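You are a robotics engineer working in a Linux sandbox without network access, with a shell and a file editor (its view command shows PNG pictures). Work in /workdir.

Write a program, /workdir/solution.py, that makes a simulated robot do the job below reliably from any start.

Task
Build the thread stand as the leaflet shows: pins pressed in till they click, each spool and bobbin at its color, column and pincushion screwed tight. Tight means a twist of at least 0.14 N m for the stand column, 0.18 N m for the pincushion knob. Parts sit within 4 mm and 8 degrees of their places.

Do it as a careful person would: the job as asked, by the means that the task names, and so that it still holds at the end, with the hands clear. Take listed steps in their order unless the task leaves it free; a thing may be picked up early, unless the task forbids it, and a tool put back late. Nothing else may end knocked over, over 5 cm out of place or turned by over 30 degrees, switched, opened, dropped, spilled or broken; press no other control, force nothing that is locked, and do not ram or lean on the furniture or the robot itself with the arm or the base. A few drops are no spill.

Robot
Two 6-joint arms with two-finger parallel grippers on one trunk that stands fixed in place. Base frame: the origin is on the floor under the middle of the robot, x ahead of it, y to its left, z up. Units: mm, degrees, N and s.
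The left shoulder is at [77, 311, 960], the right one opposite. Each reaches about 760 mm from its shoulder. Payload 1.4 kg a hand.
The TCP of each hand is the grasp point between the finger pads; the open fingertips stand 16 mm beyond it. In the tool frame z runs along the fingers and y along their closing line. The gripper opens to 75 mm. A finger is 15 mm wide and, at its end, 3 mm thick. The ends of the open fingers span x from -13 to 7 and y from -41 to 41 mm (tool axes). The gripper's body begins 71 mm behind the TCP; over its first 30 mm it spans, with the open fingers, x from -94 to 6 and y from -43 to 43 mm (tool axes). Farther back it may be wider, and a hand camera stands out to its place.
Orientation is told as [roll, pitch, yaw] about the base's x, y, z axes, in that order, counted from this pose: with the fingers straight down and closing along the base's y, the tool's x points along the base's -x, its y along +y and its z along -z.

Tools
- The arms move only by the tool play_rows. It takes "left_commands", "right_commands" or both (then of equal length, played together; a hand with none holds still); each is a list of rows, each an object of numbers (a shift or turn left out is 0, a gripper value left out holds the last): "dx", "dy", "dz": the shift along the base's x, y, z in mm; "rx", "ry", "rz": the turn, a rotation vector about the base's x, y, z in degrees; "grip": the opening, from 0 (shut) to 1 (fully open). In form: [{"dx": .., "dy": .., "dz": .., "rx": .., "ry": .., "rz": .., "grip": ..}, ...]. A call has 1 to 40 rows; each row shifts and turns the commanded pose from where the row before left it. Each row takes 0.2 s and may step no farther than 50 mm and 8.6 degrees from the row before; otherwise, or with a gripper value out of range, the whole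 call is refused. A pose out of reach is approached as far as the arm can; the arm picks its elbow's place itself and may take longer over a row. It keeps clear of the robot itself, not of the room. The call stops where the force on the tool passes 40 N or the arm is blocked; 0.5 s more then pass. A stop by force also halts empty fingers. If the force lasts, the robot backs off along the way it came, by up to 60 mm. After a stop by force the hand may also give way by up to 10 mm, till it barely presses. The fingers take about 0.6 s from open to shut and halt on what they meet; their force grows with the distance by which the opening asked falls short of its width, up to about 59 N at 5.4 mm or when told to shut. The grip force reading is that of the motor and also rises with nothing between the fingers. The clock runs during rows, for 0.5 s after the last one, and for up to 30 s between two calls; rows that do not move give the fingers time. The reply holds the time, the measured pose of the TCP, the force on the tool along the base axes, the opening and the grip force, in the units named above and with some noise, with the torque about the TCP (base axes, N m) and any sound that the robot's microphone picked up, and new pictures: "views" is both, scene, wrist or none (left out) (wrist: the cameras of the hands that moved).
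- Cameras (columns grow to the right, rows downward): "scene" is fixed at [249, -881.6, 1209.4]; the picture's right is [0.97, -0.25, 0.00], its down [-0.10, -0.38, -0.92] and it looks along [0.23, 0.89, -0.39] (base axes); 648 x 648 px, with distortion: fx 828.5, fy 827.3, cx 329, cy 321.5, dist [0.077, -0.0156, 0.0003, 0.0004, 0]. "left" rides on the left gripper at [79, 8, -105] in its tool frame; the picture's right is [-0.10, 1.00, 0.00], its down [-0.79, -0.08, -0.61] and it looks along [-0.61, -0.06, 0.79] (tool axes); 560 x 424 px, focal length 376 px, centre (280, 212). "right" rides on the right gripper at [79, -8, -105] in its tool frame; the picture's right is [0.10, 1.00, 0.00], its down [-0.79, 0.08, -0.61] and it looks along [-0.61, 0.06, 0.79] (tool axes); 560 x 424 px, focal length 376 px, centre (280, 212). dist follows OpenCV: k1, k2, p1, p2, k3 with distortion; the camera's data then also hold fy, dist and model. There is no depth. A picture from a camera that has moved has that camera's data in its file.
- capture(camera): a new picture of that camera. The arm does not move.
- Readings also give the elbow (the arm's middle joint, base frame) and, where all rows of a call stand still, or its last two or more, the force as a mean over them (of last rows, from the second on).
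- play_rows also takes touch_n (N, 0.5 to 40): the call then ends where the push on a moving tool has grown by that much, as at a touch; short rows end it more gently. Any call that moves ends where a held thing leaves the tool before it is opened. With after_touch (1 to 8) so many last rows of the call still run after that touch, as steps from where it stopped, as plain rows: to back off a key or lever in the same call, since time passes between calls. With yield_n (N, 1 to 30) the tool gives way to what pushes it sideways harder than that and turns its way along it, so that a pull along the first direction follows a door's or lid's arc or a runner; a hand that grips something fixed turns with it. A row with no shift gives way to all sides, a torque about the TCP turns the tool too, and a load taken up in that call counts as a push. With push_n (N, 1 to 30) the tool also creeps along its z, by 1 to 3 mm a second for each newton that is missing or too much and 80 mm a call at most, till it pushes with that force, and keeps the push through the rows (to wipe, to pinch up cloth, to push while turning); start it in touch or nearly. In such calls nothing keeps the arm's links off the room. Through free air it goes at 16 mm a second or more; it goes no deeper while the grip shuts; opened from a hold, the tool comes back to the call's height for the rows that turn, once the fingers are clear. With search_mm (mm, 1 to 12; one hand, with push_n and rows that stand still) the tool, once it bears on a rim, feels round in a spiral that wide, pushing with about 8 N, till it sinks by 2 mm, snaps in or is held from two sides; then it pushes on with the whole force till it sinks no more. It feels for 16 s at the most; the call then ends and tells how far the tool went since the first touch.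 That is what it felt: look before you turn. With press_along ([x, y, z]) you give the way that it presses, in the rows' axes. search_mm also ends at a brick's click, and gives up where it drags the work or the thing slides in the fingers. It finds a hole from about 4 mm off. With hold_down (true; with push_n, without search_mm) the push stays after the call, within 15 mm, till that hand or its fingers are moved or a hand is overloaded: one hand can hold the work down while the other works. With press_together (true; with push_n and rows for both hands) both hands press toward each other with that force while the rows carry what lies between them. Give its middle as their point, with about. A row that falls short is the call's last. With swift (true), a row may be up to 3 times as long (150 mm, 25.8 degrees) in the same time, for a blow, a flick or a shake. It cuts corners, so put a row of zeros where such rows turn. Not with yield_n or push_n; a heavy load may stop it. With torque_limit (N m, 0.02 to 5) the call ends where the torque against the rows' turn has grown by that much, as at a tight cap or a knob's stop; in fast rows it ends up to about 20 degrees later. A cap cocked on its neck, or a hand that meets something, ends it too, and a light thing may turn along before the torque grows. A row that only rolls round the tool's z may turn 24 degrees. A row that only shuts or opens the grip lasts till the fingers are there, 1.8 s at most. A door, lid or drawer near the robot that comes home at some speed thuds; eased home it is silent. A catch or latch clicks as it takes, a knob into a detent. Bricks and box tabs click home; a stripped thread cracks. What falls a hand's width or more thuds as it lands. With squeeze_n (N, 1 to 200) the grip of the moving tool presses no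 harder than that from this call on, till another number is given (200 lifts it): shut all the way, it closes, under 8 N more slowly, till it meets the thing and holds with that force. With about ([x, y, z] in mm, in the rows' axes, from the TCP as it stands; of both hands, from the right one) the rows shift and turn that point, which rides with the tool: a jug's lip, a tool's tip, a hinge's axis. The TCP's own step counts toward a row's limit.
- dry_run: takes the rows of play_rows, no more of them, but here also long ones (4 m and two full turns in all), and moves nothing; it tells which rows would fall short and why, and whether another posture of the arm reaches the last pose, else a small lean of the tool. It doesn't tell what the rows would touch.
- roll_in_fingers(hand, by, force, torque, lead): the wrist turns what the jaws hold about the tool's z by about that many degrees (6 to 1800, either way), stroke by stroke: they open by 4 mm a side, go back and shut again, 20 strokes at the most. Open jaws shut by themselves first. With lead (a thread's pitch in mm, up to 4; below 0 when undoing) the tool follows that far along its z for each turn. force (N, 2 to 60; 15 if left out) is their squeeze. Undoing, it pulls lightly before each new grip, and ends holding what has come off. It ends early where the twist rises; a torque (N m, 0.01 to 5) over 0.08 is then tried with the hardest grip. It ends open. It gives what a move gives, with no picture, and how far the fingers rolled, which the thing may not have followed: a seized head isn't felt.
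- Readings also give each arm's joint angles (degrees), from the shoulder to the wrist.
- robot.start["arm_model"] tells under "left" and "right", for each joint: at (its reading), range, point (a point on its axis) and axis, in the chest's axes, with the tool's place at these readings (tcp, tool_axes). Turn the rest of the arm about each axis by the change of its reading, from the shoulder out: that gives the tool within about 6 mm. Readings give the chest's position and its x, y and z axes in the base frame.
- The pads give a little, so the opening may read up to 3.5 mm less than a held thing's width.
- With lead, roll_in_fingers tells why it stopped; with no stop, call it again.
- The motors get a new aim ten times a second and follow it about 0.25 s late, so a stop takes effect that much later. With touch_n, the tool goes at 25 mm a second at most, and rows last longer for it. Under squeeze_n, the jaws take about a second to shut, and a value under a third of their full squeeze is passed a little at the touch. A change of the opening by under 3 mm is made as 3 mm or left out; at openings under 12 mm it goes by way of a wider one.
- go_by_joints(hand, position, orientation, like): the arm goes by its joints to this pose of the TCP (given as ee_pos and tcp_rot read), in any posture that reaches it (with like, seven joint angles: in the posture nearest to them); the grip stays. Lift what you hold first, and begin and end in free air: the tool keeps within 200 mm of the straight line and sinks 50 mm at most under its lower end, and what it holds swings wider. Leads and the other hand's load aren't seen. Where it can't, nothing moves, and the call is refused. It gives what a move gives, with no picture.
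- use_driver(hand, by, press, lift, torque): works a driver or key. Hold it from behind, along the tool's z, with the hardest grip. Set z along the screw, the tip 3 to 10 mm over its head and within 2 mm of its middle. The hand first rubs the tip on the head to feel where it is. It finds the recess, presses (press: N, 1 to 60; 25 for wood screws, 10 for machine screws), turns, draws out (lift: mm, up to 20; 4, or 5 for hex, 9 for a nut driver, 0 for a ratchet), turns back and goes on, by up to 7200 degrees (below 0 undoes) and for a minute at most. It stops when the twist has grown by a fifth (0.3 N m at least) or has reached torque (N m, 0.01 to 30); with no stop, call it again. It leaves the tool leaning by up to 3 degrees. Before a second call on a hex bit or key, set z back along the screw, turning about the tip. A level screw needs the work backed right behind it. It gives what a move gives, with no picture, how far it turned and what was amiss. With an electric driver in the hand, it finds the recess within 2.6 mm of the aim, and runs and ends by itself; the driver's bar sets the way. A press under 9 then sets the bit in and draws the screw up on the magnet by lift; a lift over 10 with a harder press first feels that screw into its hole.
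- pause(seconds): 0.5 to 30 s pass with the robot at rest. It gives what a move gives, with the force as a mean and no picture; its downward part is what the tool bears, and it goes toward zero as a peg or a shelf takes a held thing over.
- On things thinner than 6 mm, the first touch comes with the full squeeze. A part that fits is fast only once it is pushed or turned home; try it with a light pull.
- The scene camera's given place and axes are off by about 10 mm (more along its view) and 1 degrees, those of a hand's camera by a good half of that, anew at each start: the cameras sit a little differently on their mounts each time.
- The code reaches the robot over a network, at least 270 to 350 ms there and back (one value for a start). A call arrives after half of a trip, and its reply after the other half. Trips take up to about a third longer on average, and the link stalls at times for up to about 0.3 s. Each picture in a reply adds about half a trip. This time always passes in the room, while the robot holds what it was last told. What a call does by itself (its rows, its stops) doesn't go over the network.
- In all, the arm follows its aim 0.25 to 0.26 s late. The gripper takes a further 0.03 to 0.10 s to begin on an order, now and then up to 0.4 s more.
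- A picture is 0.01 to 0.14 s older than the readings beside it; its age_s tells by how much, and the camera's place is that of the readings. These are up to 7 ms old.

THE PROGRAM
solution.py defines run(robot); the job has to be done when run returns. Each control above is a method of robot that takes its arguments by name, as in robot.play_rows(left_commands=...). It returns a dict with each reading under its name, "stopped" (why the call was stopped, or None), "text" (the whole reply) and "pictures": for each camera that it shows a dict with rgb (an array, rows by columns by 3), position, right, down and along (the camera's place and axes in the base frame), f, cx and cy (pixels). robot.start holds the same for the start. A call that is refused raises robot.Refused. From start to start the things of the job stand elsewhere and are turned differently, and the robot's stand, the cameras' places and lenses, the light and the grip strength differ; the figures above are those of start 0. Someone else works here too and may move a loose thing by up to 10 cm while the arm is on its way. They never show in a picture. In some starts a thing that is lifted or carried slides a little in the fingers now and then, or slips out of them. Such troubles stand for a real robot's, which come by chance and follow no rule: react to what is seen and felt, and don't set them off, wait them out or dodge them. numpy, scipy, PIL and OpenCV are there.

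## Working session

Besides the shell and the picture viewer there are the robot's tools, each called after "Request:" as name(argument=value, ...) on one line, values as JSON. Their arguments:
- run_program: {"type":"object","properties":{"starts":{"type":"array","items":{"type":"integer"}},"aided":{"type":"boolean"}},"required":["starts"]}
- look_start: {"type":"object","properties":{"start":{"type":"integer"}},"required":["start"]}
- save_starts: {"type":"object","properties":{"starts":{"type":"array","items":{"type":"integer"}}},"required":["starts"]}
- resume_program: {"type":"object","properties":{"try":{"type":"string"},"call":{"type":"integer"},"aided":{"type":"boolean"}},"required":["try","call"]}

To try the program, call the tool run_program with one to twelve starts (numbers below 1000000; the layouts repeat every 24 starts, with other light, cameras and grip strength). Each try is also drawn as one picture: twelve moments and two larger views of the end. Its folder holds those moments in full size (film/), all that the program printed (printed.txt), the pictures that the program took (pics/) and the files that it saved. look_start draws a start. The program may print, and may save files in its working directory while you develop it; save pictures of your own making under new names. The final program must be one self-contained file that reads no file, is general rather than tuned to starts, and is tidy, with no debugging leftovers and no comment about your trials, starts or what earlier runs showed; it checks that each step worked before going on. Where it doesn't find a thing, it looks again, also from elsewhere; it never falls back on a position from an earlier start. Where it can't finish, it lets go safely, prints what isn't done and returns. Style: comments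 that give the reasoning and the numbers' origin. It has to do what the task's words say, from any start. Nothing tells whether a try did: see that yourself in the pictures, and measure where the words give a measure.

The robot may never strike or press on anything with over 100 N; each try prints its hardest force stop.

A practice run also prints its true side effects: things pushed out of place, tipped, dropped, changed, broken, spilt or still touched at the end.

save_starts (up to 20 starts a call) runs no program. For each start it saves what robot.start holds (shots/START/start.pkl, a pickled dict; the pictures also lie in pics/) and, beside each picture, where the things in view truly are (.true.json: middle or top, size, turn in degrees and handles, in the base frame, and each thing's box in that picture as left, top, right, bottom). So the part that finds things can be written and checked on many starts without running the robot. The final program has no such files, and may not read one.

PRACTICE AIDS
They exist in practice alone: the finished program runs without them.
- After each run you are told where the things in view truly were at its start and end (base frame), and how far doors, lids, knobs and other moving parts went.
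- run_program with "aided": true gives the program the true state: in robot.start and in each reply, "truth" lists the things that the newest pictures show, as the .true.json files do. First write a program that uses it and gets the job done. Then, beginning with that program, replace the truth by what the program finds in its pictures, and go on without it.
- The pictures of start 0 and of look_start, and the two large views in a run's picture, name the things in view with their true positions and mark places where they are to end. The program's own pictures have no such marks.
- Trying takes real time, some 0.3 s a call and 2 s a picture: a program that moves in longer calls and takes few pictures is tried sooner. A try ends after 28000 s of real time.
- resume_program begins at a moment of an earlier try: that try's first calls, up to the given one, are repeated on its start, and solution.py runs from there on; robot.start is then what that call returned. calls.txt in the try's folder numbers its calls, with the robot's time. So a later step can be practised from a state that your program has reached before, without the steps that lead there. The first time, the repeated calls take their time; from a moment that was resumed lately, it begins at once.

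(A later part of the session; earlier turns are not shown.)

View /workdir/dev/m.png

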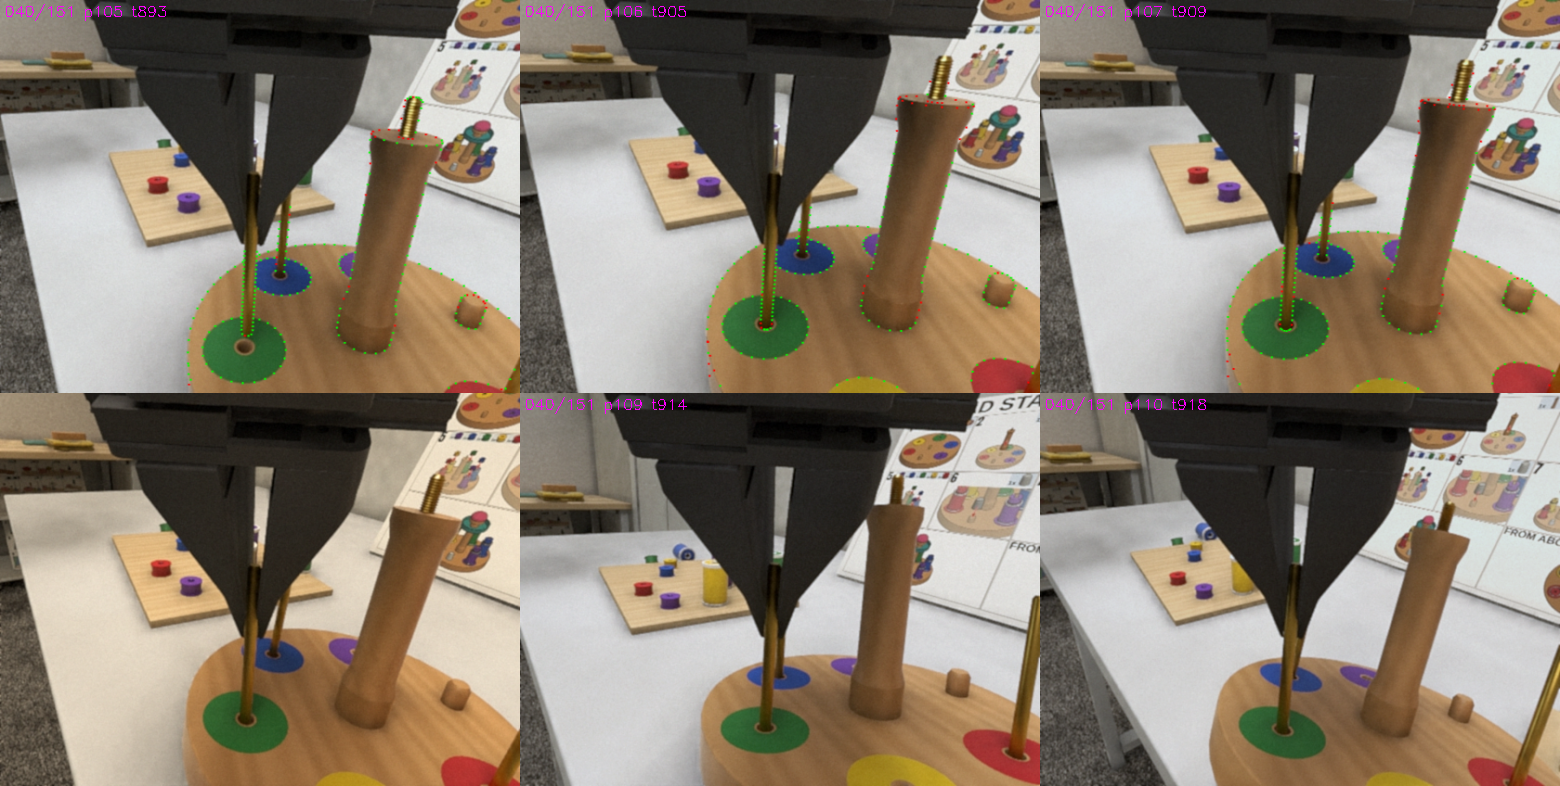

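```bash
cd /workdir; for s in 147 149; do echo "#### $s"; awk '/===== pin/{f=1} /===== .*spool/{f=0} f' runs/040_start$s/out.txt | grep -v -E "  base \[|settle|refit|inspect|held d|close" | cut -c1-170 ; done | head -330
```

```text
#### 147
 510 c184 p58 ===== pin
 523 c187 p60 route  right lean18 d0 az17 c0.0 -> right lean18 d0 az47 c0.1 [395.8  64.3 798. ] t0 SEAT gap 7.0 cpu5
 555 c201 p64   sink 20.6: [ -1.3  -1.4 -11.4] in 4 F [-3.1 -4.4  6.7]
 556 c202 p65   depth 1.8 bel 770.5 true 772.0 t1
 556 c202 p65   bears pin 1.8
 581 c219 p66   sink 10.2: [-0.5 -1.2 -8.6] in 7 F [-1.9 -1.   3.9]
 582 c220 p67   depth 3.3 bel 768.8 true 768.0 t0
 584 c221 p67     push 3 [0.2 0.3 4.7] [-0.1 -0.1 -0.1] F [ 2.5  2.9 10.2]
 585 c222 p67 heard snap
 585 c222 p67     push 6 [-0.5  0.5  0.3] [-0.  -0.2 -0. ] F [-1.1  1.1 10.6]
 586 c223 p67     push 6 [-0.1  0.9  1.6] [ 0.1 -0.2 -0.2] F [-1.  -0.2  5.2]
 586 c223 p67 press True 3 F [-1.  -0.2  5.2]
 586 c223 p67   lowered True 10.0 bel 762.0 true 760.0 t1
 586 c223 p67 inserted pin
 591 c226 p68 height pin s0.76 t2 8.4
 591 c226 p68 checked pin 8.4 looks 0
 595 c229 p69 ===== pin
 603 c231 p71 route  right lean24 d0 az13 c0.0 -> right lean24 d0 az29 c0.0 [432.4  22.1 798. ] t0 SEAT gap 7.0 cpu4
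 632 c244 p75   sink 20.9: [ -1.2  -1.9 -13.2] in 4 F [-3.4 -2.   5.6]
 634 c245 p76   depth 2.9 bel 769.0 true 772.0 t2
 634 c245 p76   bears pin 2.9
 674 c276 p80   sink 12.6: [-0.4  0.1 -7.7] in 4 F [-3.6 -2.4  5.8]
 675 c277 p81   depth 1.8 bel 770.2 true 771.0 t1
 700 c295 p83   sink 11.0: [ -2.2  -0.9 -10.7] in 7 F [-2.2 -2.5  3.8]
 701 c296 p84   depth 2.8 bel 769.3 true 768.0 t2
 724 c312 p87   sink 11.7: [-1.1 -1.6 -8.1] in 5 F [-4.9 -3.8  5. ]
 724 c313 p88   depth 2.0 bel 770.1 true 770.0 t2
 743 c325 p89   sink 10.1: [-0.5  0.3 -8.7] in 7 F [-1.6 -3.1  3.9]
 744 c326 p90   depth 2.8 bel 769.3 true 768.0 t2
 780 c353 p93   sink 12.8: [ -0.9  -1.8 -11.4] in 8 F [-3.6 -2.9  3.8]
 781 c354 p94   depth 2.9 bel 769.3 true 768.0 t2
 800 c367 p96   sink 13.7: [ 0.2  0.1 -7.8] in 5 F [-3.4 -2.2  5.4]
 801 c368 p97   depth -0.3 bel 772.4 true 772.0 t1
 817 c379 p98   sink 9.7: [-1.2 -0.1 -5.9] in 5 F [-3.  -1.4  6.4]
 818 c380 p99   depth 1.6 bel 770.3 true 770.0 t1
 830 c388 p100   sink 10.2: [-0.9 -0.4 -4.6] in 4 F [-2.4 -1.4  6.7]
 831 c389 p101   depth 0.2 bel 771.7 true 772.0 t0
 845 c398 p102   sink 10.5: [-1.  -0.6 -5. ] in 4 F [-2.4 -3.7  6. ]
 846 c399 p103   depth -0.1 bel 772.4 true 772.0 t1
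 848 c400 p103 ! insert the pin does not go into its place
 848 c400 p103 ! advance the pin does not go into its place
Trouble: the pin does not go into its place
 850 c401 p104 ===== pin
 860 c407 p105   sink 24.0: [ -0.2  -1.2 -12.4] in 4 F [-4.7 -2.3  4.4]
 861 c408 p106   depth 0.2 bel 772.3 true 772.0 t1
 861 c408 p106   bears pin 0.2
 884 c423 p107   sink 12.1: [ -0.6  -0.9 -10.8] in 9 F [-4.6 -2.   4.4]
 885 c424 p108   depth 3.3 bel 768.9 true 767.0 t2
 886 c425 p108 heard snap
 886 c425 p108     push 3 [0.4 0.  0.7] [-0.1 -0.1  0.4] F [0.5 2.9 7.7]
 888 c426 p108     push 3 [ 0.8 -0.2  1.4] [-0.2 -0.   0.2] F [ 0.1 -0.2  4.8]
 888 c426 p108 press True 2 F [ 0.1 -0.2  4.8]
 888 c426 p108   lowered True 10.2 bel 762.0 true 760.0 t1
 888 c426 p108 inserted pin
 892 c429 p109 height pin s0.82 t2 -1.3
 892 c429 p109 checked pin -1.3 looks 0
 897 c432 p110 ===== pin
 904 c434 p112 route  right lean18 d0 az8 c0.0 -> right lean18 d0 az65 c0.0 [358.7 -44.2 798. ] t0 SEAT gap 7.0 cpu3
 932 c446 p116   sink 19.2: [ -0.8  -0.5 -10.4] in 4 F [-2.9 -1.9  5.4]
 933 c447 p117   depth 2.5 bel 769.6 true 772.0 t2
 933 c447 p117   bears pin 2.5
 949 c457 p118   sink 11.3: [ -1.1  -1.  -11.7] in 6 F [-1.9 -2.7  4.5]
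 950 c458 p119   depth 4.5 bel 767.9 true 766.0 t1
 951 c459 p119     push 3 [0.7 1.3 6.2] [ 0.2 -0.4  0.4] F [1.6 3.3 4.4]
 952 c460 p119     push 6 [-0.   1.   4.5] [ 0.1 -0.2  0.5] F [-2.5 -1.  12.6]
 954 c461 p119 heard snap
 954 c461 p119     push 9 [0.8 1.1 0. ] [ 0.1 -0.3  0.5] F [-1.9 -0.4 13.9]
 955 c462 p119     push 9 [1.4 1.8 1.4] [ 0.4 -0.3  0.4] F [-2.7  0.4  3.7]
 955 c462 p119 press True 4 F [-2.7  0.4  3.7]
 955 c462 p119   lowered True 10.2 bel 762.2 true 760.0 t1
 955 c462 p119 inserted pin
 960 c465 p120 height pin s0.67 t1 8.9
 960 c465 p120 checked pin 8.9 looks 0
 964 c468 p121 ===== pin
 972 c470 p123 route  right lean18 d0 az3 c0.0 -> right lean18 d0 az40 c0.0 [338.6  52.8 798. ] t0 SEAT gap 7.0 cpu2
1004 c486 p127   sink 22.6: [ -3.8  -4.2 -14.6] in 4 F [-1.6 -3.8  4.4]
1006 c487 p128   depth 3.3 
1006 c487 p128   bears pin 3.3
1029 c503 p130   sink 10.7: [ -1.3  -0.8 -10.1] in 7 F [-2.6 -2.6  4.7]
1030 c504 p131   depth 3.5 
1032 c505 p131 heard snap
1032 c505 p131     push 3 [0.8 0.1 1. ] [-0.1  0.  -0.5] F [ 0.7  1.8 10.6]
1033 c506 p131     push 3 [1.2 0.6 1.6] [ 0.1 -0.  -0.5] F [-0.6 -0.2  3.6]
1033 c506 p131 press True 2 F [-0.6 -0.2  3.6]
1033 c506 p131   lowered True 10.0 
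1033 c506 p131 inserted pin
1037 c509 p132 height pin s0.59 t1 -1.4
1037 c509 p132 checked pin -1.4 looks 0
1042 c512 p133 ===== pin
1051 c514 p135 route  right lean18 d0 az-2 c0.0 -> right lean18 d0 az49 c0.0 [415.6 -32.9 798. ] t0 SEAT gap 7.0 cpu1
1079 c527 p139   sink 22.5: [ -2.4  -2.9 -13.5] in 4 F [-5.5 -2.8  5.3]
1080 c528 p140   depth 2.4 
1080 c528 p140   bears pin 2.4
1102 c543 p141   sink 9.7: [ -1.4  -0.5 -10.5] in 8 F [-3.1 -3.2  4.8]
1103 c544 p142   depth 4.3 
1105 c545 p142     push 3 [0.3 2.  6.9] [ 0.5 -0.1 -0.2] F [3.2 1.7 4.6]
1106 c546 p142     push 6 [-0.2  1.3  5.4] [ 0.3 -0.2  0.1] F [-1.  -1.1 10.8]
1107 c547 p142 heard snap
1107 c547 p142     push 9 [-0.4  1.4  0.3] [ 0.2 -0.2  0.3] F [ 0.9  0.3 13.9]
1108 c548 p142     push 9 [0.3 2.3 1.7] [ 0.5 -0.4  0.3] F [0.3 0.1 5.2]
1108 c548 p142 press True 4 F [0.3 0.1 5.2]
1108 c548 p142   lowered True 9.9 
1108 c548 p142 inserted pin
1113 c551 p143 height pin s0.65 t1 8.3
1113 c551 p143 checked pin 8.3 looks 0
2243 c1148 p306 ===== pincushion
2250 c1150 p308 route  right lean18 d9 az4 c0.0 -> right lean18 d9 az44 c0.7 [378.   10.8 895.8] t0 SEAT gap 7.0 cpu2
2287 c1167 p312   sink 15.4: [ -0.4  -1.8 -10.2] in 6 F [-2.9 -0.4  4. ]
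2288 c1168 p313   depth 1.4 
2288 c1168 p313   bears pincushion 1.4
2309 c1182 p314   sink 11.3: [ -0.3  -2.2 -10.1] in 7 F [-2.9 -4.1  2. ]
2310 c1183 p315   depth 3.6 
2317 c1187 p315   sink 8.3: [-0.7  0.9 -0.4] in 4 F [-3.3 -3.4  5.2]
2317 c1187 p315   lowered True 4.0 
2317 c1187 p315 inserted pincushion
2322 c1190 p316 height pincushion s0.59 t1 5.6
2322 c1190 p316 checked pincushion 5.6 looks 0
2322 c1190 p316 stroke left lean6 d3 az36 c-2.0 132
2335 c1193 p317 height pincushion s0.73 t1 5.8
2345 c1196 p317   swing -132 push 4 twist 0.09 F [ 3.3 -1.7  2.4]
2353 c1199 p318 height pincushion s0.60 t1 6.0
2362 c1203 p318   swing -132 push 4 twist 0.06 F [ 4.8 -3.6  5. ]
2370 c1206 p319 height pincushion s0.59 t1 5.3
2378 c1209 p319   swing -132 push 4 twist 0.08 F [ 4.4 -4.1  5.2]
2386 c1212 p320 height pincushion s0.60 t1 5.2
2395 c1216 p320   swing -132 push 4 twist 0.05 F [ 4.9 -3.6  4.3]
2403 c1219 p321 height pincushion s0.58 t1 4.7
2412 c1223 p321   swing -132 push 4 twist 0.06 F [ 3.4 -2.   2.7]
2420 c1226 p322 height pincushion s0.60 t1 4.3
2432 c1232 p322   swing -132 push 4 twist 0.06 F [ 5.7 -3.2  3.6]
2439 c1235 p323 height pincushion s0.63 t1 4.1
2450 c1240 p323   swing -132 push 4 twist 0.07 F [ 4.8 -2.9  3.6]
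2458 c1243 p324 height pincushion s0.61 t1 3.9
2465 c1245 p324   swing -132 push 4 twist 0.12 F [ 5.  -2.3  3. ]
2472 c1248 p325 height pincushion s0.62 t1 3.5
2482 c1252 p325   swing -132 push 4 twist 0.06 F [ 4.1 -3.1  4.2]
2489 c1255 p326 height pincushion s0.59 t1 3.2
2497 c1257 p326   swing -132 push 4 twist 0.12 F [ 3.5 -3.   0.8]
2504 c1260 p327 height pincushion s0.59 t1 2.8
2511 c1264 p327   swing -33 push 4 twist 0.08 F [-3.7  4.1  1.6]
2513 c1265 p327   swing -66 push 4 twist 0.09 F [-3.8  3.5  2.1]
2515 c1266 p327   swing -99 push 4 twist 0.11 F [ 4.2 -3.1  4.5]
2517 c1267 p327   swing -132 push 4 twist 0.05 F [ 4.7 -2.8  4.3]
2524 c1270 p328 height pincushion s0.60 t1 2.3
2529 c1272 p328   swing -33 push 4 twist 0.08 F [-4.3  3.3  1.5]
2531 c1273 p328   swing -66 push 4 twist 0.07 F [-2.5  2.4  1.8]
2533 c1274 p328   swing -99 push 4 twist 0.06 F [ 4.9 -2.4  4.4]
2535 c1275 p328   swing -132 push 4 twist 0.08 F [ 4.3 -2.4  4.5]
2542 c1278 p329 height pincushion s0.60 t1 1.5
2550 c1282 p329   swing -33 push 4 twist 0.06 F [-4.6  3.8  1.1]
2552 c1283 p329   swing -66 push 4 twist 0.08 F [-4.8  4.9  2.2]
2554 c1284 p329   swing -99 push 4 twist 0.10 F [ 3.9 -2.2  4.6]
2556 c1285 p329   swing -132 push 4 twist 0.07 F [ 4.5 -2.5  3.6]
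2563 c1288 p330 height pincushion s0.60 t1 1.2
2571 c1293 p330   swing -33 push 4 twist 0.08 F [-3.6  3.5  1.8]
2573 c1294 p330   swing -66 push 4 twist 0.09 F [-4.2  5.2  2. ]
2575 c1295 p330   swing -99 push 4 twist 0.09 F [ 4.7 -1.7  4.5]
2577 c1296 p330   swing -132 push 4 twist 0.10 F [ 4.7 -2.4  4.2]
2584 c1299 p331 height pincushion s0.61 t1 1.2
2592 c1304 p331   swing -33 push 4 twist 0.05 F [-4.2  4.2  1.9]
2594 c1305 p331   swing -66 push 4 twist 0.08 F [-5.4  4.6  1.8]
2596 c1306 p331   swing -99 push 4 twist 0.08 F [ 4.2 -3.2  2.7]
2598 c1307 p331   swing -132 push 4 twist 0.07 F [ 4.9 -2.6  3.4]
2606 c1310 p332 height pincushion s0.63 t1 0.9
2610 c1312 p332   swing -33 push 4 twist 0.08 F [-4.6  3.9  1.2]
2612 c1313 p332   swing -66 push 4 twist 0.10 F [-5.3  5.9  0.7]
2614 c1314 p332   swing -99 push 4 twist 0.09 F [ 4.  -1.6  4.9]
2616 c1315 p332   swing -132 push 4 twist 0.12 F [ 4.8 -2.5  2.6]
2624 c1318 p333 height pincushion s0.60 t1 0.4
2631 c1323 p333   swing -33 push 4 twist 0.07 F [-4.4  4.3  1.9]
2633 c1324 p333   swing -66 push 4 twist 0.13 F [-4.3  4.8  2.5]
2636 c1325 p333   swing -99 push 4 twist 0.40 F [ 3.9 -2.9  4. ]
2637 c1326 p333   swing -99 push 12 twist 0.37 F [ 0.2  0.  14.6]
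2639 c1327 p333   swing -100 push 12 twist 0.47 F [-0.3  0.5 14. ]
2643 c1330 p334 height pincushion s0.65 t1 -0.6
2643 c1330 p334 checked pincushion -0.6 looks 0
2643 c1330 p334 =====
2665 c1335 p338 height red spool None
2665 c1335 p338 height red spool s0.74 t1 0.1
2665 c1335 p338 checked red spool 0.1 looks 0
2665 c1335 p338 height yellow spool None
2665 c1335 p338 height yellow spool s0.74 t2 0.3
2665 c1335 p338 checked yellow spool 0.3 looks 0
2665 c1335 p338 height green spool s0.45 t1 -0.2
2665 c1335 p338 checked green spool -0.2 looks 0
2665 c1335 p338 height blue spool None
2665 c1335 p338 height blue spool s0.56 t1 0.7
2665 c1335 p338 checked blue spool 0.7 looks 0
2665 c1335 p338 height purple spool s0.51 t0 -1.0
2665 c1335 p338 checked purple spool -1.0 looks 0
2665 c1335 p338 height red bobbin s0.61 t1 0.1
2665 c1335 p338 checked red bobbin 0.1 looks 0
2665 c1335 p338 height yellow bobbin s0.51 t0 -1.0
2665 c1335 p338 checked yellow bobbin -1.0 looks 0
2665 c1335 p338 height green bobbin None
2665 c1335 p338 height green bobbin s0.54 t1 -0.5
2665 c1335 p338 checked green bobbin -0.5 looks 0
2665 c1335 p338 height blue bobbin None
2665 c1335 p338 height blue bobbin s0.67 t0 -0.1
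2665 c1335 p338 checked blue bobbin -0.1 looks 0
2665 c1335 p338 height purple bobbin s0.62 t1 -0.3
2665 c1335 p338 checked purple bobbin -0.3 looks 0
2665 c1335 p338 height thimble s0.60 t1 -0.9
2665 c1335 p338 checked thimble -0.9 looks 0
2665 c1335 p338 height dish s0.71 t0 0.4
2665 c1335 p338 checked dish 0.4 looks 0
2665 c1335 p338 height pincushion s0.61 t1 -0.3
2665 c1335 p338 checked pincushion -0.3 looks 0
The thread stand is built.
2678 c1338 p338 END real 5081 cpu 229
#### 149
 550 c186 p59 ===== pin
 558 c188 p61 route  right lean24 d0 az11 c0.0 -> right lean24 d0 az35 c1.0 [509.1  15.  798. ] t0 SEAT gap 7.0 cpu3
 593 c203 p65   sink 22.3: [ -2.4  -0.5 -15.3] in 6 F [-1.  -0.8  7.7]
 594 c204 p66   depth 3.3 bel 768.4 true 772.0 t4
 594 c204 p66 ! bearing_aim the pin has tipped in the fingers
 594 c204 p66 ! insert the pin has tipped in the fingers
 594 c204 p66 ! advance the pin has tipped in the fingers
Trouble: the pin has tipped in the fingers
 594 c204 p66 ===== pin
 612 c211 p67   sink 19.4: [ -4.9  -5.1 -19.4] in 5 F [-0.9 -1.7  1.2]
 613 c212 p68   depth 12.4 bel 760.1 true 772.0 t36
 613 c212 p68 ! bearing_aim the pin does not come down where it should
 613 c212 p68 ! insert the pin does not come down where it should
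 613 c212 p68 ! advance the pin does not come down where it should
Trouble: the pin does not come down where it should
 615 c213 p69 ===== pin
 634 c224 p70   sink 18.7: [ -6.5  -8.8 -21.6] in 8 F [-0.6 -1.7  0.8]
 635 c225 p71   depth 14.0 bel 758.4 true 773.0 t36
 635 c225 p71 ! bearing_aim the pin does not come down where it should
 635 c225 p71 ! insert the pin does not come down where it should
 635 c225 p71 ! advance the pin does not come down where it should
Trouble: the pin does not come down where it should
 638 c226 p72 ===== pin
 654 c235 p73   sink 18.9: [ -6.3  -4.2 -22. ] in 7 F [-1.  -1.9 -1.1]
 655 c236 p74   depth 14.6 bel 758.1 true 776.0 t36
 655 c236 p74 ! bearing_aim the pin does not come down where it should
 655 c236 p74 ! insert the pin does not come down where it should
 655 c236 p74 ! advance the pin does not come down where it should
Trouble: the pin does not come down where it should
 658 c237 p75 ===== pin
 674 c246 p76   sink 21.4: [ -5.8  -4.4 -20.7] in 7 F [-0.5 -0.6  0.1]
 675 c247 p77   depth 11.4 bel 762.0 true 783.0 t36
 675 c247 p77 ! bearing_aim the pin does not come down where it should
 675 c247 p77 ! insert the pin does not come down where it should
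 675 c247 p77 ! advance the pin does not come down where it should
Trouble: the pin does not come down where it should
 677 c248 p78 ===== pin
 687 c251 p79   sink 6.0: [-2.9  1.3 -5.6] in 1 F [-2.   0.   0.4]
 692 c254 p80 put pin [ 431.9 -455.8  787.5] t0 s0.00 e0
 700 c256 p82 route  right lean24 d0 az7 c0.0 -> right lean24 d0 az40 c1.1 [475.8  49.7 798. ] t0 SEAT gap 7.0 cpu3
 731 c269 p86   sink 20.1: [ -0.6   1.6 -11.8] in 5 F [-6.  -4.5  6. ]
 732 c270 p87   depth 2.3 bel 769.6 true 772.0 t1
 732 c270 p87   bears pin 2.3
 762 c289 p89   sink 12.6: [ -1.7  -0.8 -11.6] in 9 F [-3.  -1.2  4.7]
 763 c290 p90   depth 4.2 bel 767.7 true 766.0 t1
 765 c291 p90     push 3 [1.3 0.3 6.3] [ 0.1 -0.2  0.1] F [3.8 3.9 3.5]
 766 c292 p90 heard snap
 766 c292 p90     push 6 [0.1 0.3 0.3] [ 0.3 -0.3  0. ] F [ 0.   0.3 10.1]
 768 c293 p90     push 6 [1.4 0.8 2. ] [ 0.5 -0.5 -0.1] F [-0.9 -0.1  4.1]
 768 c293 p90 press True 3 F [-0.9 -0.1  4.1]
 768 c293 p90   lowered True 9.6 bel 762.3 true 760.0 t1
 768 c293 p90 inserted pin
 772 c296 p91 height pin s0.85 t0 -1.0
 772 c296 p91 checked pin -1.0 looks 0
 777 c299 p92 ===== pin
 786 c301 p94 route  right lean24 d0 az3 c0.0 -> right lean24 d0 az34 c1.0 [512.3   5.1 798. ] t0 SEAT gap 7.0 cpu3
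 820 c316 p98   sink 22.6: [ -0.5  -1.8 -16.1] in 7 F [-5.4 -2.7  5.1]
 821 c317 p99   depth 3.5 bel 768.4 true 772.0 t1
 821 c317 p99   bears pin 3.5
 839 c328 p100   sink 10.8: [ -1.7  -0.1 -10.2] in 5 F [-3.5 -1.   2.9]
 840 c329 p101   depth 4.1 bel 768.1 true 768.0 t1
 842 c330 p101     push 3 [1.7 0.1 3.4] [-0.  -0.1 -0.2] F [5.1 4.  3.1]
 844 c331 p101     push 6 [0.7 0.4 1.2] [ 0.3 -0.  -0.1] F [-0.5  0.3  9.6]
 845 c332 p101 heard snap
 845 c332 p101     push 9 [ 0.2  0.3 -3.5] [ 0.1 -0.2 -0.2] F [-2.1 -1.8 11. ]
 846 c333 p101     push 9 [ 2.2  0.1 -0.9] [-0.1 -0.7 -0.4] F [-1.8 -1.2  3.6]
 846 c333 p101 press True 4 F [-1.8 -1.2  3.6]
 846 c333 p101   lowered True 12.5 bel 759.8 true 760.0 t0
 846 c333 p101 inserted pin
 851 c336 p102 height pin s0.84 t1 -1.4
 851 c336 p102 checked pin -1.4 looks 0
 856 c339 p103 ===== pin
 864 c341 p105 route  right lean24 d0 az-1 c0.0 -> right lean24 d0 az42 c0.0 [490.5 -48.7 798. ] t0 SEAT gap 7.0 cpu2
 896 c355 p109   sink 18.8: [  3.3   0.4 -10.5] in 5 F [-3.1 -1.4  4.8]
 897 c356 p110   depth 2.2 
 897 c356 p110   bears pin 2.2
 911 c364 p111   sink 9.4: [-1.5  0.2 -9.4] in 5 F [-1.9 -1.3  2.8]
 912 c365 p112   depth 4.3 
 914 c366 p112     push 3 [0.8 1.2 2.6] [ 0.1  0.1 -0.6] F [1.1 0.1 8.8]
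 915 c367 p112 heard snap
 915 c367 p112     push 6 [-0.   0.9 -3. ] [0.3 0.  0.2] F [0.2 0.5 9. ]
 916 c368 p112     push 6 [ 1.1  1.4 -1.3] [ 0.5 -0.2  0.4] F [1.5 1.  4.9]
 916 c368 p112 press True 3 F [1.5 1.  4.9]
 916 c368 p112   lowered True 12.9 
 916 c368 p112 inserted pin
 921 c371 p113 height pin s0.74 t1 -1.2
 921 c371 p113 checked pin -1.2 looks 0
 926 c374 p114 ===== pin
 934 c376 p116 route  right lean24 d0 az-5 c0.0 -> right lean24 d0 az29 c0.0 [397.8 -10.7 798. ] t0 SEAT gap 7.0 cpu2
 966 c390 p120   sink 21.4: [ -1.7  -2.  -11.4] in 4 F [-2.6 -0.9  6.1]
 968 c391 p121   depth 1.7 
 968 c391 p121   bears pin 1.7
 987 c403 p122   sink 13.2: [ -1.4  -2.  -12.6] in 7 F [-0.1  0.4  2.4]
 988 c404 p123   depth 4.3 
 990 c405 p123     push 3 [1.2 1.7 2.7] [-0.3 -0.1  0.3] F [-0.6  0.4 10.1]
 991 c406 p123 heard snap
 991 c406 p123     push 6 [ 0.9  1.5 -1.8] [ 0.2 -0.2  0.6] F [-0.6  1.  12.6]
 993 c407 p123     push 6 [ 1.9  1.4 -0.7] [ 0.4 -0.2  0.8] F [-0.1  0.7  3.8]
 993 c407 p123 press True 3 F [-0.1  0.7  3.8]
 993 c407 p123   lowered True 12.3 
 993 c407 p123 inserted pin
 998 c410 p124 height pin s0.59 t1 8.3
 998 c410 p124 checked pin 8.3 looks 0
1003 c413 p125 ===== pin
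1012 c415 p127 route  right lean-90 d14 az24 c0.6 -> right lean-90 d14 az-120 c0.8 [ 430.  -549.   752.5] t90 REST gap 7.0 cpu6
1037 c426 p129   sink 10.0: [-0.6  1.1 -6.7] in 5 F [-0.4 -0.3  5.3]
1056 c434 p131   sink 7.8: [-1.4  0.8 -4.9] in 4 F [-0.2 -1.   7. ]
1060 c437 p132 put pin [ 430.4 -548.9  753.8] t90 s0.00 e0
1060 c437 p132 ===== pin
1068 c439 p134 route  right lean54 d17 az59 c0.9 -> right lean54 d17 az20 c12.5 [419.8  42.4 798. ] t0 SEAT gap 7.0 cpu0
1086 c447 p136   sink 10.0: [-0.9  0.3 -2.5] in 4 F [-4.3  1.4  2.7]
1112 c459 p138   sink 20.0: [  3.    0.7 -10.2] in 4 F [-3.7 -3.9  6.4]
1113 c460 p139   depth 2.0 bel 769.9 true 772.0 t177
1113 c460 p139   bears pin 2.0
1136 c473 p140   sink 9.7: [ -1.1  -1.1 -10.6] in 7 F [-1.7 -2.4  4.9]
1137 c474 p141   depth 5.5 bel 766.5 true 766.0 t180
1138 c475 p141     push 3 [0.7 1.8 5.2] [ 0.4 -0.7  0.3] F [-2.1 -1.6  6.2]
1140 c476 p141     push 6 [0.2 1.8 3.5] [ 0.4 -0.7  0.5] F [-2.1 -1.6  9.6]
```

```bash
cd /workdir; cat > dev/lg.sh <<'E'
#!/bin/bash
# lg.sh RUNDIR fromtime totime [extra exclude]
awk -v a=$2 -v b=$3 '{ if ($1 ~ /^[0-9]+$/) t=$1; if (t>=a && t<=b) print }' /workdir/runs/$1/out.txt | grep -v -E "  base \[|settle|refit|inspect|swing|! (insert|advance)|^Trouble|${4:-zzzz}" | cut -c1-150
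E
chmod +x dev/lg.sh; grep -n "=====" runs/040_start147/out.txt | awk '{print $1,$2,$5,$6,$7}' | tr '\n' ';'; echo; dev/lg.sh 040_start149 1137 1400 "held d|close" | head -70
```

```text
6: 161 ===== column ;121: 510 ===== pin ;159: 595 ===== pin ;273: 850 ===== pin ;301: 897 ===== pin ;340: 964 ===== pin ;380:1042 c512 pin  ;419:1118 c554 red spool ;453:1193 c592 yellow spool ;489:1273 c633 green spool ;517:1325 c658 blue spool ;545:1384 c685 purple spool ;584:1466 c726 red bobbin ;615:1531 c759 yellow bobbin ;698:1765 c912 yellow bobbin ;727:1861 c946 green bobbin ;766:1953 c999 blue bobbin ;794:2030 c1042 purple bobbin ;822:2097 c1075 thimble  ;856:2169 c1109 dish  ;887:2243 c1148 pincushion  ;1028:2643 c1330   ;
1137 c474 p141   depth 5.5 bel 766.5 true 766.0 t180
1138 c475 p141     push 3 [0.7 1.8 5.2] [ 0.4 -0.7  0.3] F [-2.1 -1.6  6.2]
1140 c476 p141     push 6 [0.2 1.8 3.5] [ 0.4 -0.7  0.5] F [-2.1 -1.6  9.6]
1141 c477 p141     push 9 [0.6 2.5 2.1] [ 0.8 -1.   0.6] F [-2.9 -0.6 11. ]
1142 c478 p141     push 9 [3.3 1.9 5.1] [ 1.  -1.4  0.2] F [-1.6  1.1  3. ]
1142 c478 p141 press False 4 F [-1.6  1.1  3. ]
1142 c478 p141   lowered True 6.5 bel 765.4 true 764.0 t178
1142 c478 p141 inserted pin
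1147 c481 p142 height pin s0.86 t6 4.2
1147 c481 p142 checked pin 4.2 looks 0
1160 c484 p143 height pin s0.62 t5 3.5
1171 c490 p143   sink 23.4: [ -3.5   0.1 -12.2] in 4 F [-3.8  1.6  4.8]
1173 c491 p143     push 3 [3.  1.5 2.7] [ 0.  -0.1  0. ] F [4.5 0.1 5.1]
1174 c492 p143     push 6 [4.4 0.6 2.5] [-0.1 -0.5  0.2] F [ 1.9 -0.3 11.3]
1176 c493 p143     push 9 [5.1 0.1 2. ] [-0.1 -0.7  0.2] F [ 2.5 -0.1 15.7]
1177 c494 p143     push 12 [5.1 0.1 1.6] [-0.2 -0.8  0.3] F [ 0.   0.7 15.3]
1178 c495 p143     push 15 [5.2 0.5 1.5] [-0.1 -0.8  0.3] F [ 0.4  1.2 18.2]
1179 c496 p143     push 18 [ 4.4  0.7 -0.1] [-0.  -0.7  0.3] F [ 0.6  0.5 21.7]
1181 c497 p143     push 21 [ 3.8  1.2 -0.5] [ 0.1 -0.6  0.3] F [ 0.5  1.  23.2]
1182 c498 p143     push 24 [ 3.3  1.7 -3.1] [ 0.3 -0.4  0.3] F [-2.1  1.5 25.5]
1183 c499 p143     push 27 [ 2.5  2.2 -5.2] [ 0.5 -0.2  0.3] F [ 1.  -0.8 28.9]
1185 c500 p143     push 30 [ 2.4  2.3 -5.7] [ 0.6 -0.2  0.3] F [-0.4  2.7 30.1]
1186 c501 p143     push 30 [ 5.8 -1.5  3. ] [-0.5 -1.1  0.3] F [1.1 1.6 7.5]
1186 c501 p143 press False 11 F [1.1 1.6 7.5]
1188 c502 p144 height pin s0.66 t3 3.7
1204 c512 p144   sink 21.7: [ -3.7  -1.6 -10.4] in 4 F [-3.3  1.6  4.4]
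1205 c513 p144     push 3 [ 1.1 -0.2  2.9] [ 0.  -0.1  0.1] F [ 3.6 -0.7  4.4]
1207 c514 p144     push 6 [ 3.1 -0.7  2.8] [-0.  -0.5  0.2] F [0.7 1.2 9.5]
1208 c515 p144     push 9 [ 3.5 -1.6  2.2] [-0.2 -0.7  0.4] F [-0.7  1.6 13.2]
1209 c516 p144     push 12 [ 3.5 -1.5  1.9] [-0.1 -0.7  0.5] F [-0.3  1.5 16.3]
1210 c517 p144     push 15 [ 4.  -1.2  1.5] [ 0.  -0.8  0.4] F [ 0.3 -0.3 19.1]
1212 c518 p144     push 18 [ 5.  -1.3  0.9] [-0.1 -1.   0.4] F [-0.1  0.3 20.9]
1213 c519 p144     push 21 [ 3.4  0.  -0.8] [ 0.2 -0.8  0.5] F [-0.4 -0.8 24.7]
1214 c520 p144     push 24 [ 3.2  0.4 -1.3] [ 0.2 -0.7  0.5] F [-1.4 -1.3 28.2]
1216 c521 p144     push 27 [ 2.3  1.  -5.4] [ 0.5 -0.3  0.5] F [-2.4 -0.5 29.1]
1217 c522 p144     push 30 [ 2.2  1.2 -5.7] [ 0.6 -0.2  0.5] F [-1.7 -0.8 30.8]
1219 c523 p144     push 30 [ 5.4 -2.6  2.8] [-0.6 -1.1  0.5] F [-2.8  0.6  4.7]
1219 c523 p144 press False 11 F [-2.8  0.6  4.7]
1221 c524 p145 height pin None
1235 c532 p145   sink 24.7: [ -4.2  -0.  -13.2] in 5 F [-2.7  2.3  4. ]
1236 c533 p145     push 3 [ 0.9 -1.4  3. ] [-0.1 -0.3 -0.3] F [ 3.3 -1.9  3.6]
1237 c534 p145     push 6 [ 2.1 -0.7  2.6] [-0.1 -0.4 -0. ] F [ 0.5 -1.8 11.1]
1239 c535 p145     push 9 [ 2.3 -0.5  2.2] [-0.1 -0.5 -0. ] F [ 1.3 -1.4 14.3]
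1240 c536 p145     push 12 [ 2.8 -0.9  1.7] [-0.1 -0.6  0.1] F [ 1.9 -0.8 17. ]
1241 c537 p145     push 15 [ 2.9 -0.8  1.3] [-0.1 -0.6  0.1] F [-1.5 -0.2 18.5]
1243 c538 p145     push 18 [ 3.2 -0.5  1.1] [ 0.  -0.6  0.1] F [-1.8 -0.4 21.1]
1244 c539 p145     push 21 [ 1.7  0.5 -0.4] [ 0.2 -0.4  0.2] F [-2.  -1.5 23.2]
1245 c540 p145     push 24 [ 1.4  0.9 -1.1] [ 0.2 -0.4  0.1] F [ 0.3 -1.8 27.2]
1246 c541 p145     push 27 [ 0.2  1.6 -5.4] [ 0.5 -0.   0.2] F [-0.7 -1.4 29.4]
1248 c542 p145     push 30 [ 0.1  1.9 -5.8] [0.6 0.1 0.2] F [-1.1  0.  31.4]
1250 c543 p145     push 30 [ 3.3 -2.2  3. ] [-0.5 -0.8  0.1] F [-0.3 -0.4  6.3]
1250 c543 p145 press False 11 F [-0.3 -0.4  6.3]
A pin was pressed as hard as the arm can, but no click was heard.
1252 c544 p146 pressed top
1252 c544 p146 height pin s0.59 t6 3.4
1252 c544 p146 checked pin 3.4 looks 0
1252 c544 p146 ===== red spool
1260 c546 p148 route  left lean36 d0 az-2 c0.6 -> left lean36 d0 az-31 c0.5 [398.1 -11.  794.6] t0 SEAT gap 7.0 cpu1
1308 c571 p153   sink 15.2: [ -2.6   2.9 -16.2] in 2 F [-1.2  0.   0.6]
1309 c572 p154   depth 8.7 bel 826.4 true 825.0 t1
1321 c578 p154   sink 1.9: [ 1.  -0.4 -0.8] in 5 F [-4.3  2.7  9.9]
1322 c579 p155   lowered True 63.2 bel 771.8 true 772.0 t0
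1322 c579 p155 inserted red spool
1329 c582 p156 height red spool s0.83 t1 0.2
1329 c582 p156 checked red spool 0.2 looks 0
1329 c582 p156 ===== yellow spool
1337 c584 p158 route  left lean24 d0 az-11 c0.0 -> left lean24 d0 az-36 c0.0 [419.   43.2 794.6] t0 SEAT gap 7.0 cpu2
1373 c602 p164   sink 12.8: [ -3.4   0.5 -12.8] in 3 F [-0.7  1.9  1.1]
1374 c603 p165   depth 7.9 bel 828.2 true 827.0 t2
1385 c608 p165   sink 4.3: [-0.4  0.9 -3.6] in 4 F [-2.2  0.3  6.8]
```

```bash
cd /workdir; cat src/55_shapes.py; grep -n "PIN" src/50_things.py src/70_table.py src/75_plan.py src/80_look.py | cut -c1-200; grep -n -E "t1[0-9][0-9]$" runs/0{36,37,38,39,40}_start*/out.txt | grep -E "depth|lowered" | cut -c1-120 | head -30
```

```text
def mirrored(lower_half, height):
    """The whole profile of a part that is alike at both ends."""
    materials = [corner[2] for corner in lower_half]
    upper = zip(lower_half[::-1], materials[-2::-1] + [0])
    return lower_half + [(r, height - z, material) for (r, z, _), material in upper]


# The profiles are measured from close pictures. Bores count as dark spots.
METAL = GREY_SPOT | DARK
BASE = BaseShape()
STUD = Shape("base stud", [(0, 0, 0), (3.9, 0, BRASS), (3.9, 12, BRASS), (2.9, 13, BRASS), (0, 13, 0)])
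PEG = Shape("peg", [(0, 0, 0), (5.5, 0, WOOD), (5.5, 12, WOOD), (3.5, 14, WOOD), (0, 14, 0)])
COLUMN = Shape("column", [(0, 0, DARK), (4.2, 0, WOOD), (12.4, 0, WOOD), (12.4, 12.7, WOOD), (10.3, 21.6, WOOD),
                          (10.3, 81, WOOD), (12.4, 89.6, WOOD), (12.4, 94.8, WOOD), (2.9, 94.8, BRASS),
                          (2.9, 107.8, BRASS), (1.7, 109, BRASS), (0, 109, 0)])
# A pin's end mirrors the colour of the disc that it nears.
GLOSS = BRASS | WOOD | DARK | RED | YELLOW | GREEN
PIN = Shape("pin", mirrored([(0, 0, GLOSS), (1.7, 0, GLOSS), (2.5, 0.8, GLOSS), (2.5, 12, BRASS)], 75), reversible=True)
SPOOLS = {name: Shape(name + " spool", mirrored(
    [(0, 0, DARK), (3.3, 0, PALE), (5, 0, colour), (11.4, 0, PALE), (13.5, 0, PALE), (13.5, 3.2, PALE),
     (12.8, 3.2, colour)], 45), reversible=True) for name, colour in COLOURS.items()}
BOBBINS = {name: Shape(name + " bobbin", mirrored(
    [(0, 0, DARK), (3, 0, colour), (10, 0, colour), (10, 0.8, colour), (9.15, 0.8, colour)], 11.6),
    reversible=True) for name, colour in COLOURS.items()}
# The thimble's side mirrors whatever it stands on.
MIRROR = METAL | PALE | BOARD | WOOD
THIMBLE = Shape("thimble", [(0, 0, DARK), (7, 0, MIRROR), (8.9, 0, MIRROR), (7.8, 19, MIRROR),
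                            (6.9, 22, METAL | PALE), (0, 22, 0)])
DISH_FLOOR = 3.4
DISH = Shape("dish", [(0, 0, 0), (3.4, 0, TEAL), (37.5, 0, TEAL), (39.1, 14.5, TEAL), (35.5, 14.5, TEAL),
                      (35.1, DISH_FLOOR, TEAL), (3.4, DISH_FLOOR, 0), (0, DISH_FLOOR, 0)])
CLOTH = PINK | ROUGH
CUSHION = Shape("pincushion", [(0, 0, DARK), (3.2, 0, WOOD), (11.8, 0, WOOD), (11.8, 13.5, WOOD),
                               (20.8, 19, WOOD | BOARD), (20.8, 30.5, CLOTH)]
                + [(22 * math.cos(a), 36.2 + 14.3 * math.sin(a), CLOTH) for a in np.arange(0, 91, 15) * DEG])
src/50_things.py:115:            play = 0 if part.shape in (STUD, PEG, COLUMN, PIN) else ROUGH
src/70_table.py:16:         CUSHION: [(FLAT_TILTS[CUSHION], PINK, (765, 778, 791))],
src/70_table.py:18:         PIN: [((0,), WARM_SPOT, (800, 810, 820, 830)), ((90,), WARM_SPOT, (753,)),
src/70_table.py:78:    return 0.6 if thing.shape is PIN and abs(thing.axis[2]) < 0.5 else 0.45
src/70_table.py:113:        if thing.shape is PIN and abs(thing.axis[2]) > 0.9:
src/70_table.py:122:        self.loose.append(resting(shape, place, self.grounds(place)[-1], 90 * DEG * (shape in (PIN, COLUMN))))
src/70_table.py:170:        if shape is PIN and math.sin(tilt) < 0.1:
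src/70_table.py:207:        if thing.shape in (PIN, COLUMN) and abs(thing.axis[2]) > 0.6 and apart(thing.p, self.base.p) < BASE.radius:
src/70_table.py:227:                                 6 if shape in (PIN, COLUMN) else 22.5) * DEG
src/70_table.py:240:        signs = SIGNS[shape][:1 if undisturbed and shape in (PIN, COLUMN) else None]
src/75_plan.py:10:GRIPS = {COLUMN: ({88: 24.8, 62: 20.6}, (0, 8), 0), PIN: ({61: 5.0, 45: 5.0}, (0,), 0),
src/75_plan.py:35:        self.cost = (0.3 if shape is PIN else 0.04) * depth + 0.3 * (height != max(widths))
src/75_plan.py:56:        if shape is PIN and abs(math.sin(lean)) > 0.65:
src/75_plan.py:57:            return 0, FINGER_APEX[2] - (PIN.radius - 6 * abs(math.cos(lean))) / abs(math.sin(lean))
src/75_plan.py:122:        low = min(self.table.headroom(corners[:40]), self.table.headroom(corners[40:]) - (9 if thing.shape is PIN else 4))
src/75_plan.py:123:        if low < (-1.5 if thing.shape is PIN else 0):
src/75_plan.py:148:            if 30 < apart(thing.p, target) < 170 and thing.shape is not PIN:
src/75_plan.py:197:            hold.cost += (seat.shape is PIN) * min(max(grasp.lean / DEG - 24, 0) / 2, 5)
src/75_plan.py:226:        shape, detour = thing.shape, 20 if thing.shape is PIN else 3
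src/75_plan.py:241:        upright = [resting(shape, place, place[2]) for place in places if shape is not PIN]
src/80_look.py:14:PARTS = [DISH, COLUMN, CUSHION, *SPOOLS.values(), *BOBBINS.values(), *[PIN] * len(COLOURS), THIMBLE]
src/80_look.py:94:        pins = [thing.p for thing in self.table.loose if thing.shape is PIN]
runs/036_start80/out.txt:453:1158 c497 p174   depth 8.2 bel 828.2 true 827.0 t178
runs/036_start80/out.txt:457:1165 c500 p175   lowered True 63.8 bel 772.6 true 772.0 t180
runs/036_start88/out.txt:365:1056 c469 p133   depth -0.4 bel 836.3 true 835.0 t179
runs/036_start88/out.txt:375:1079 c484 p135   depth 8.5 bel 827.1 true 826.0 t178
runs/036_start88/out.txt:377:1085 c486 p135   lowered True 63.8 bel 771.8 true 772.0 t180
runs/036_start88/out.txt:470:1286 c573 p171   depth 7.0 bel 829.2 true 828.0 t179
runs/036_start88/out.txt:474:1293 c576 p172   lowered True 63.8 bel 772.2 true 772.0 t180
runs/037_start68/out.txt:18:1006 c19 p7   depth 0.7 bel 771.5 true 772.0 t179
runs/037_start68/out.txt:31:1033 c37 p10   depth 5.9 bel 766.1 true 766.0 t179
runs/037_start68/out.txt:37:1038 c40 p10   lowered True 11.1 bel 760.9 true 760.0 t179
runs/038_start100/out.txt:436:1266 c519 p195   depth 9.7 bel 826.3 true 825.0 t179
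runs/038_start100/out.txt:440:1278 c525 p196   lowered True 63.7 bel 772.1 true 772.0 t180
runs/038_start108/out.txt:405:1116 c467 p177   depth 8.4 bel 826.8 true 825.0 t179
runs/038_start108/out.txt:409:1128 c473 p178   lowered True 63.0 bel 772.4 true 772.0 t180
runs/038_start108/out.txt:523:1389 c584 p227   depth 7.4 bel 828.4 true 826.0 t178
runs/038_start108/out.txt:527:1402 c592 p228   lowered True 16.7 bel 819.3 true 817.0 t177
runs/038_start108/out.txt:624:1611 c689 p266   depth 6.6 bel 828.8 true 827.0 t178
runs/038_start108/out.txt:628:1623 c696 p267   lowered True 16.4 bel 819.1 true 817.0 t178
runs/038_start110/out.txt:898:2343 c1098 p321   depth 9.0 bel 826.6 true 825.0 t178
runs/038_start110/out.txt:902:2354 c1104 p322   lowered True 58.3 bel 777.3 true 777.0 t179
runs/038_start118/out.txt:736:1949 c1013 p240   depth 1.2 bel 769.8 true 772.0 t178
runs/038_start118/out.txt:749:1974 c1030 p243   depth 5.2 bel 765.8 true 768.0 t174
runs/038_start118/out.txt:756:1981 c1035 p243   lowered True 7.3 bel 763.7 true 766.0 t171
runs/040_start131/out.txt:448:1172 c523 p162   depth 7.5 bel 828.2 true 827.0 t179
runs/040_start131/out.txt:452:1184 c529 p163   lowered True 63.8 bel 772.0 true 772.0 t180
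runs/040_start132/out.txt:437:1195 c516 p160   depth 9.8 bel 826.0 true 824.0 t177
runs/040_start132/out.txt:441:1206 c522 p161   lowered True 63.6 bel 772.3 true 772.0 t180
runs/040_start134/out.txt:383:1165 c489 p156   depth 1.1 bel 770.1 true 772.0 t175
runs/040_start134/out.txt:396:1191 c506 p159   depth 3.1 bel 767.9 true 768.0 t178
runs/040_start134/out.txt:402:1196 c510 p159   lowered True 6.6 bel 764.4 true 764.0 t178
```

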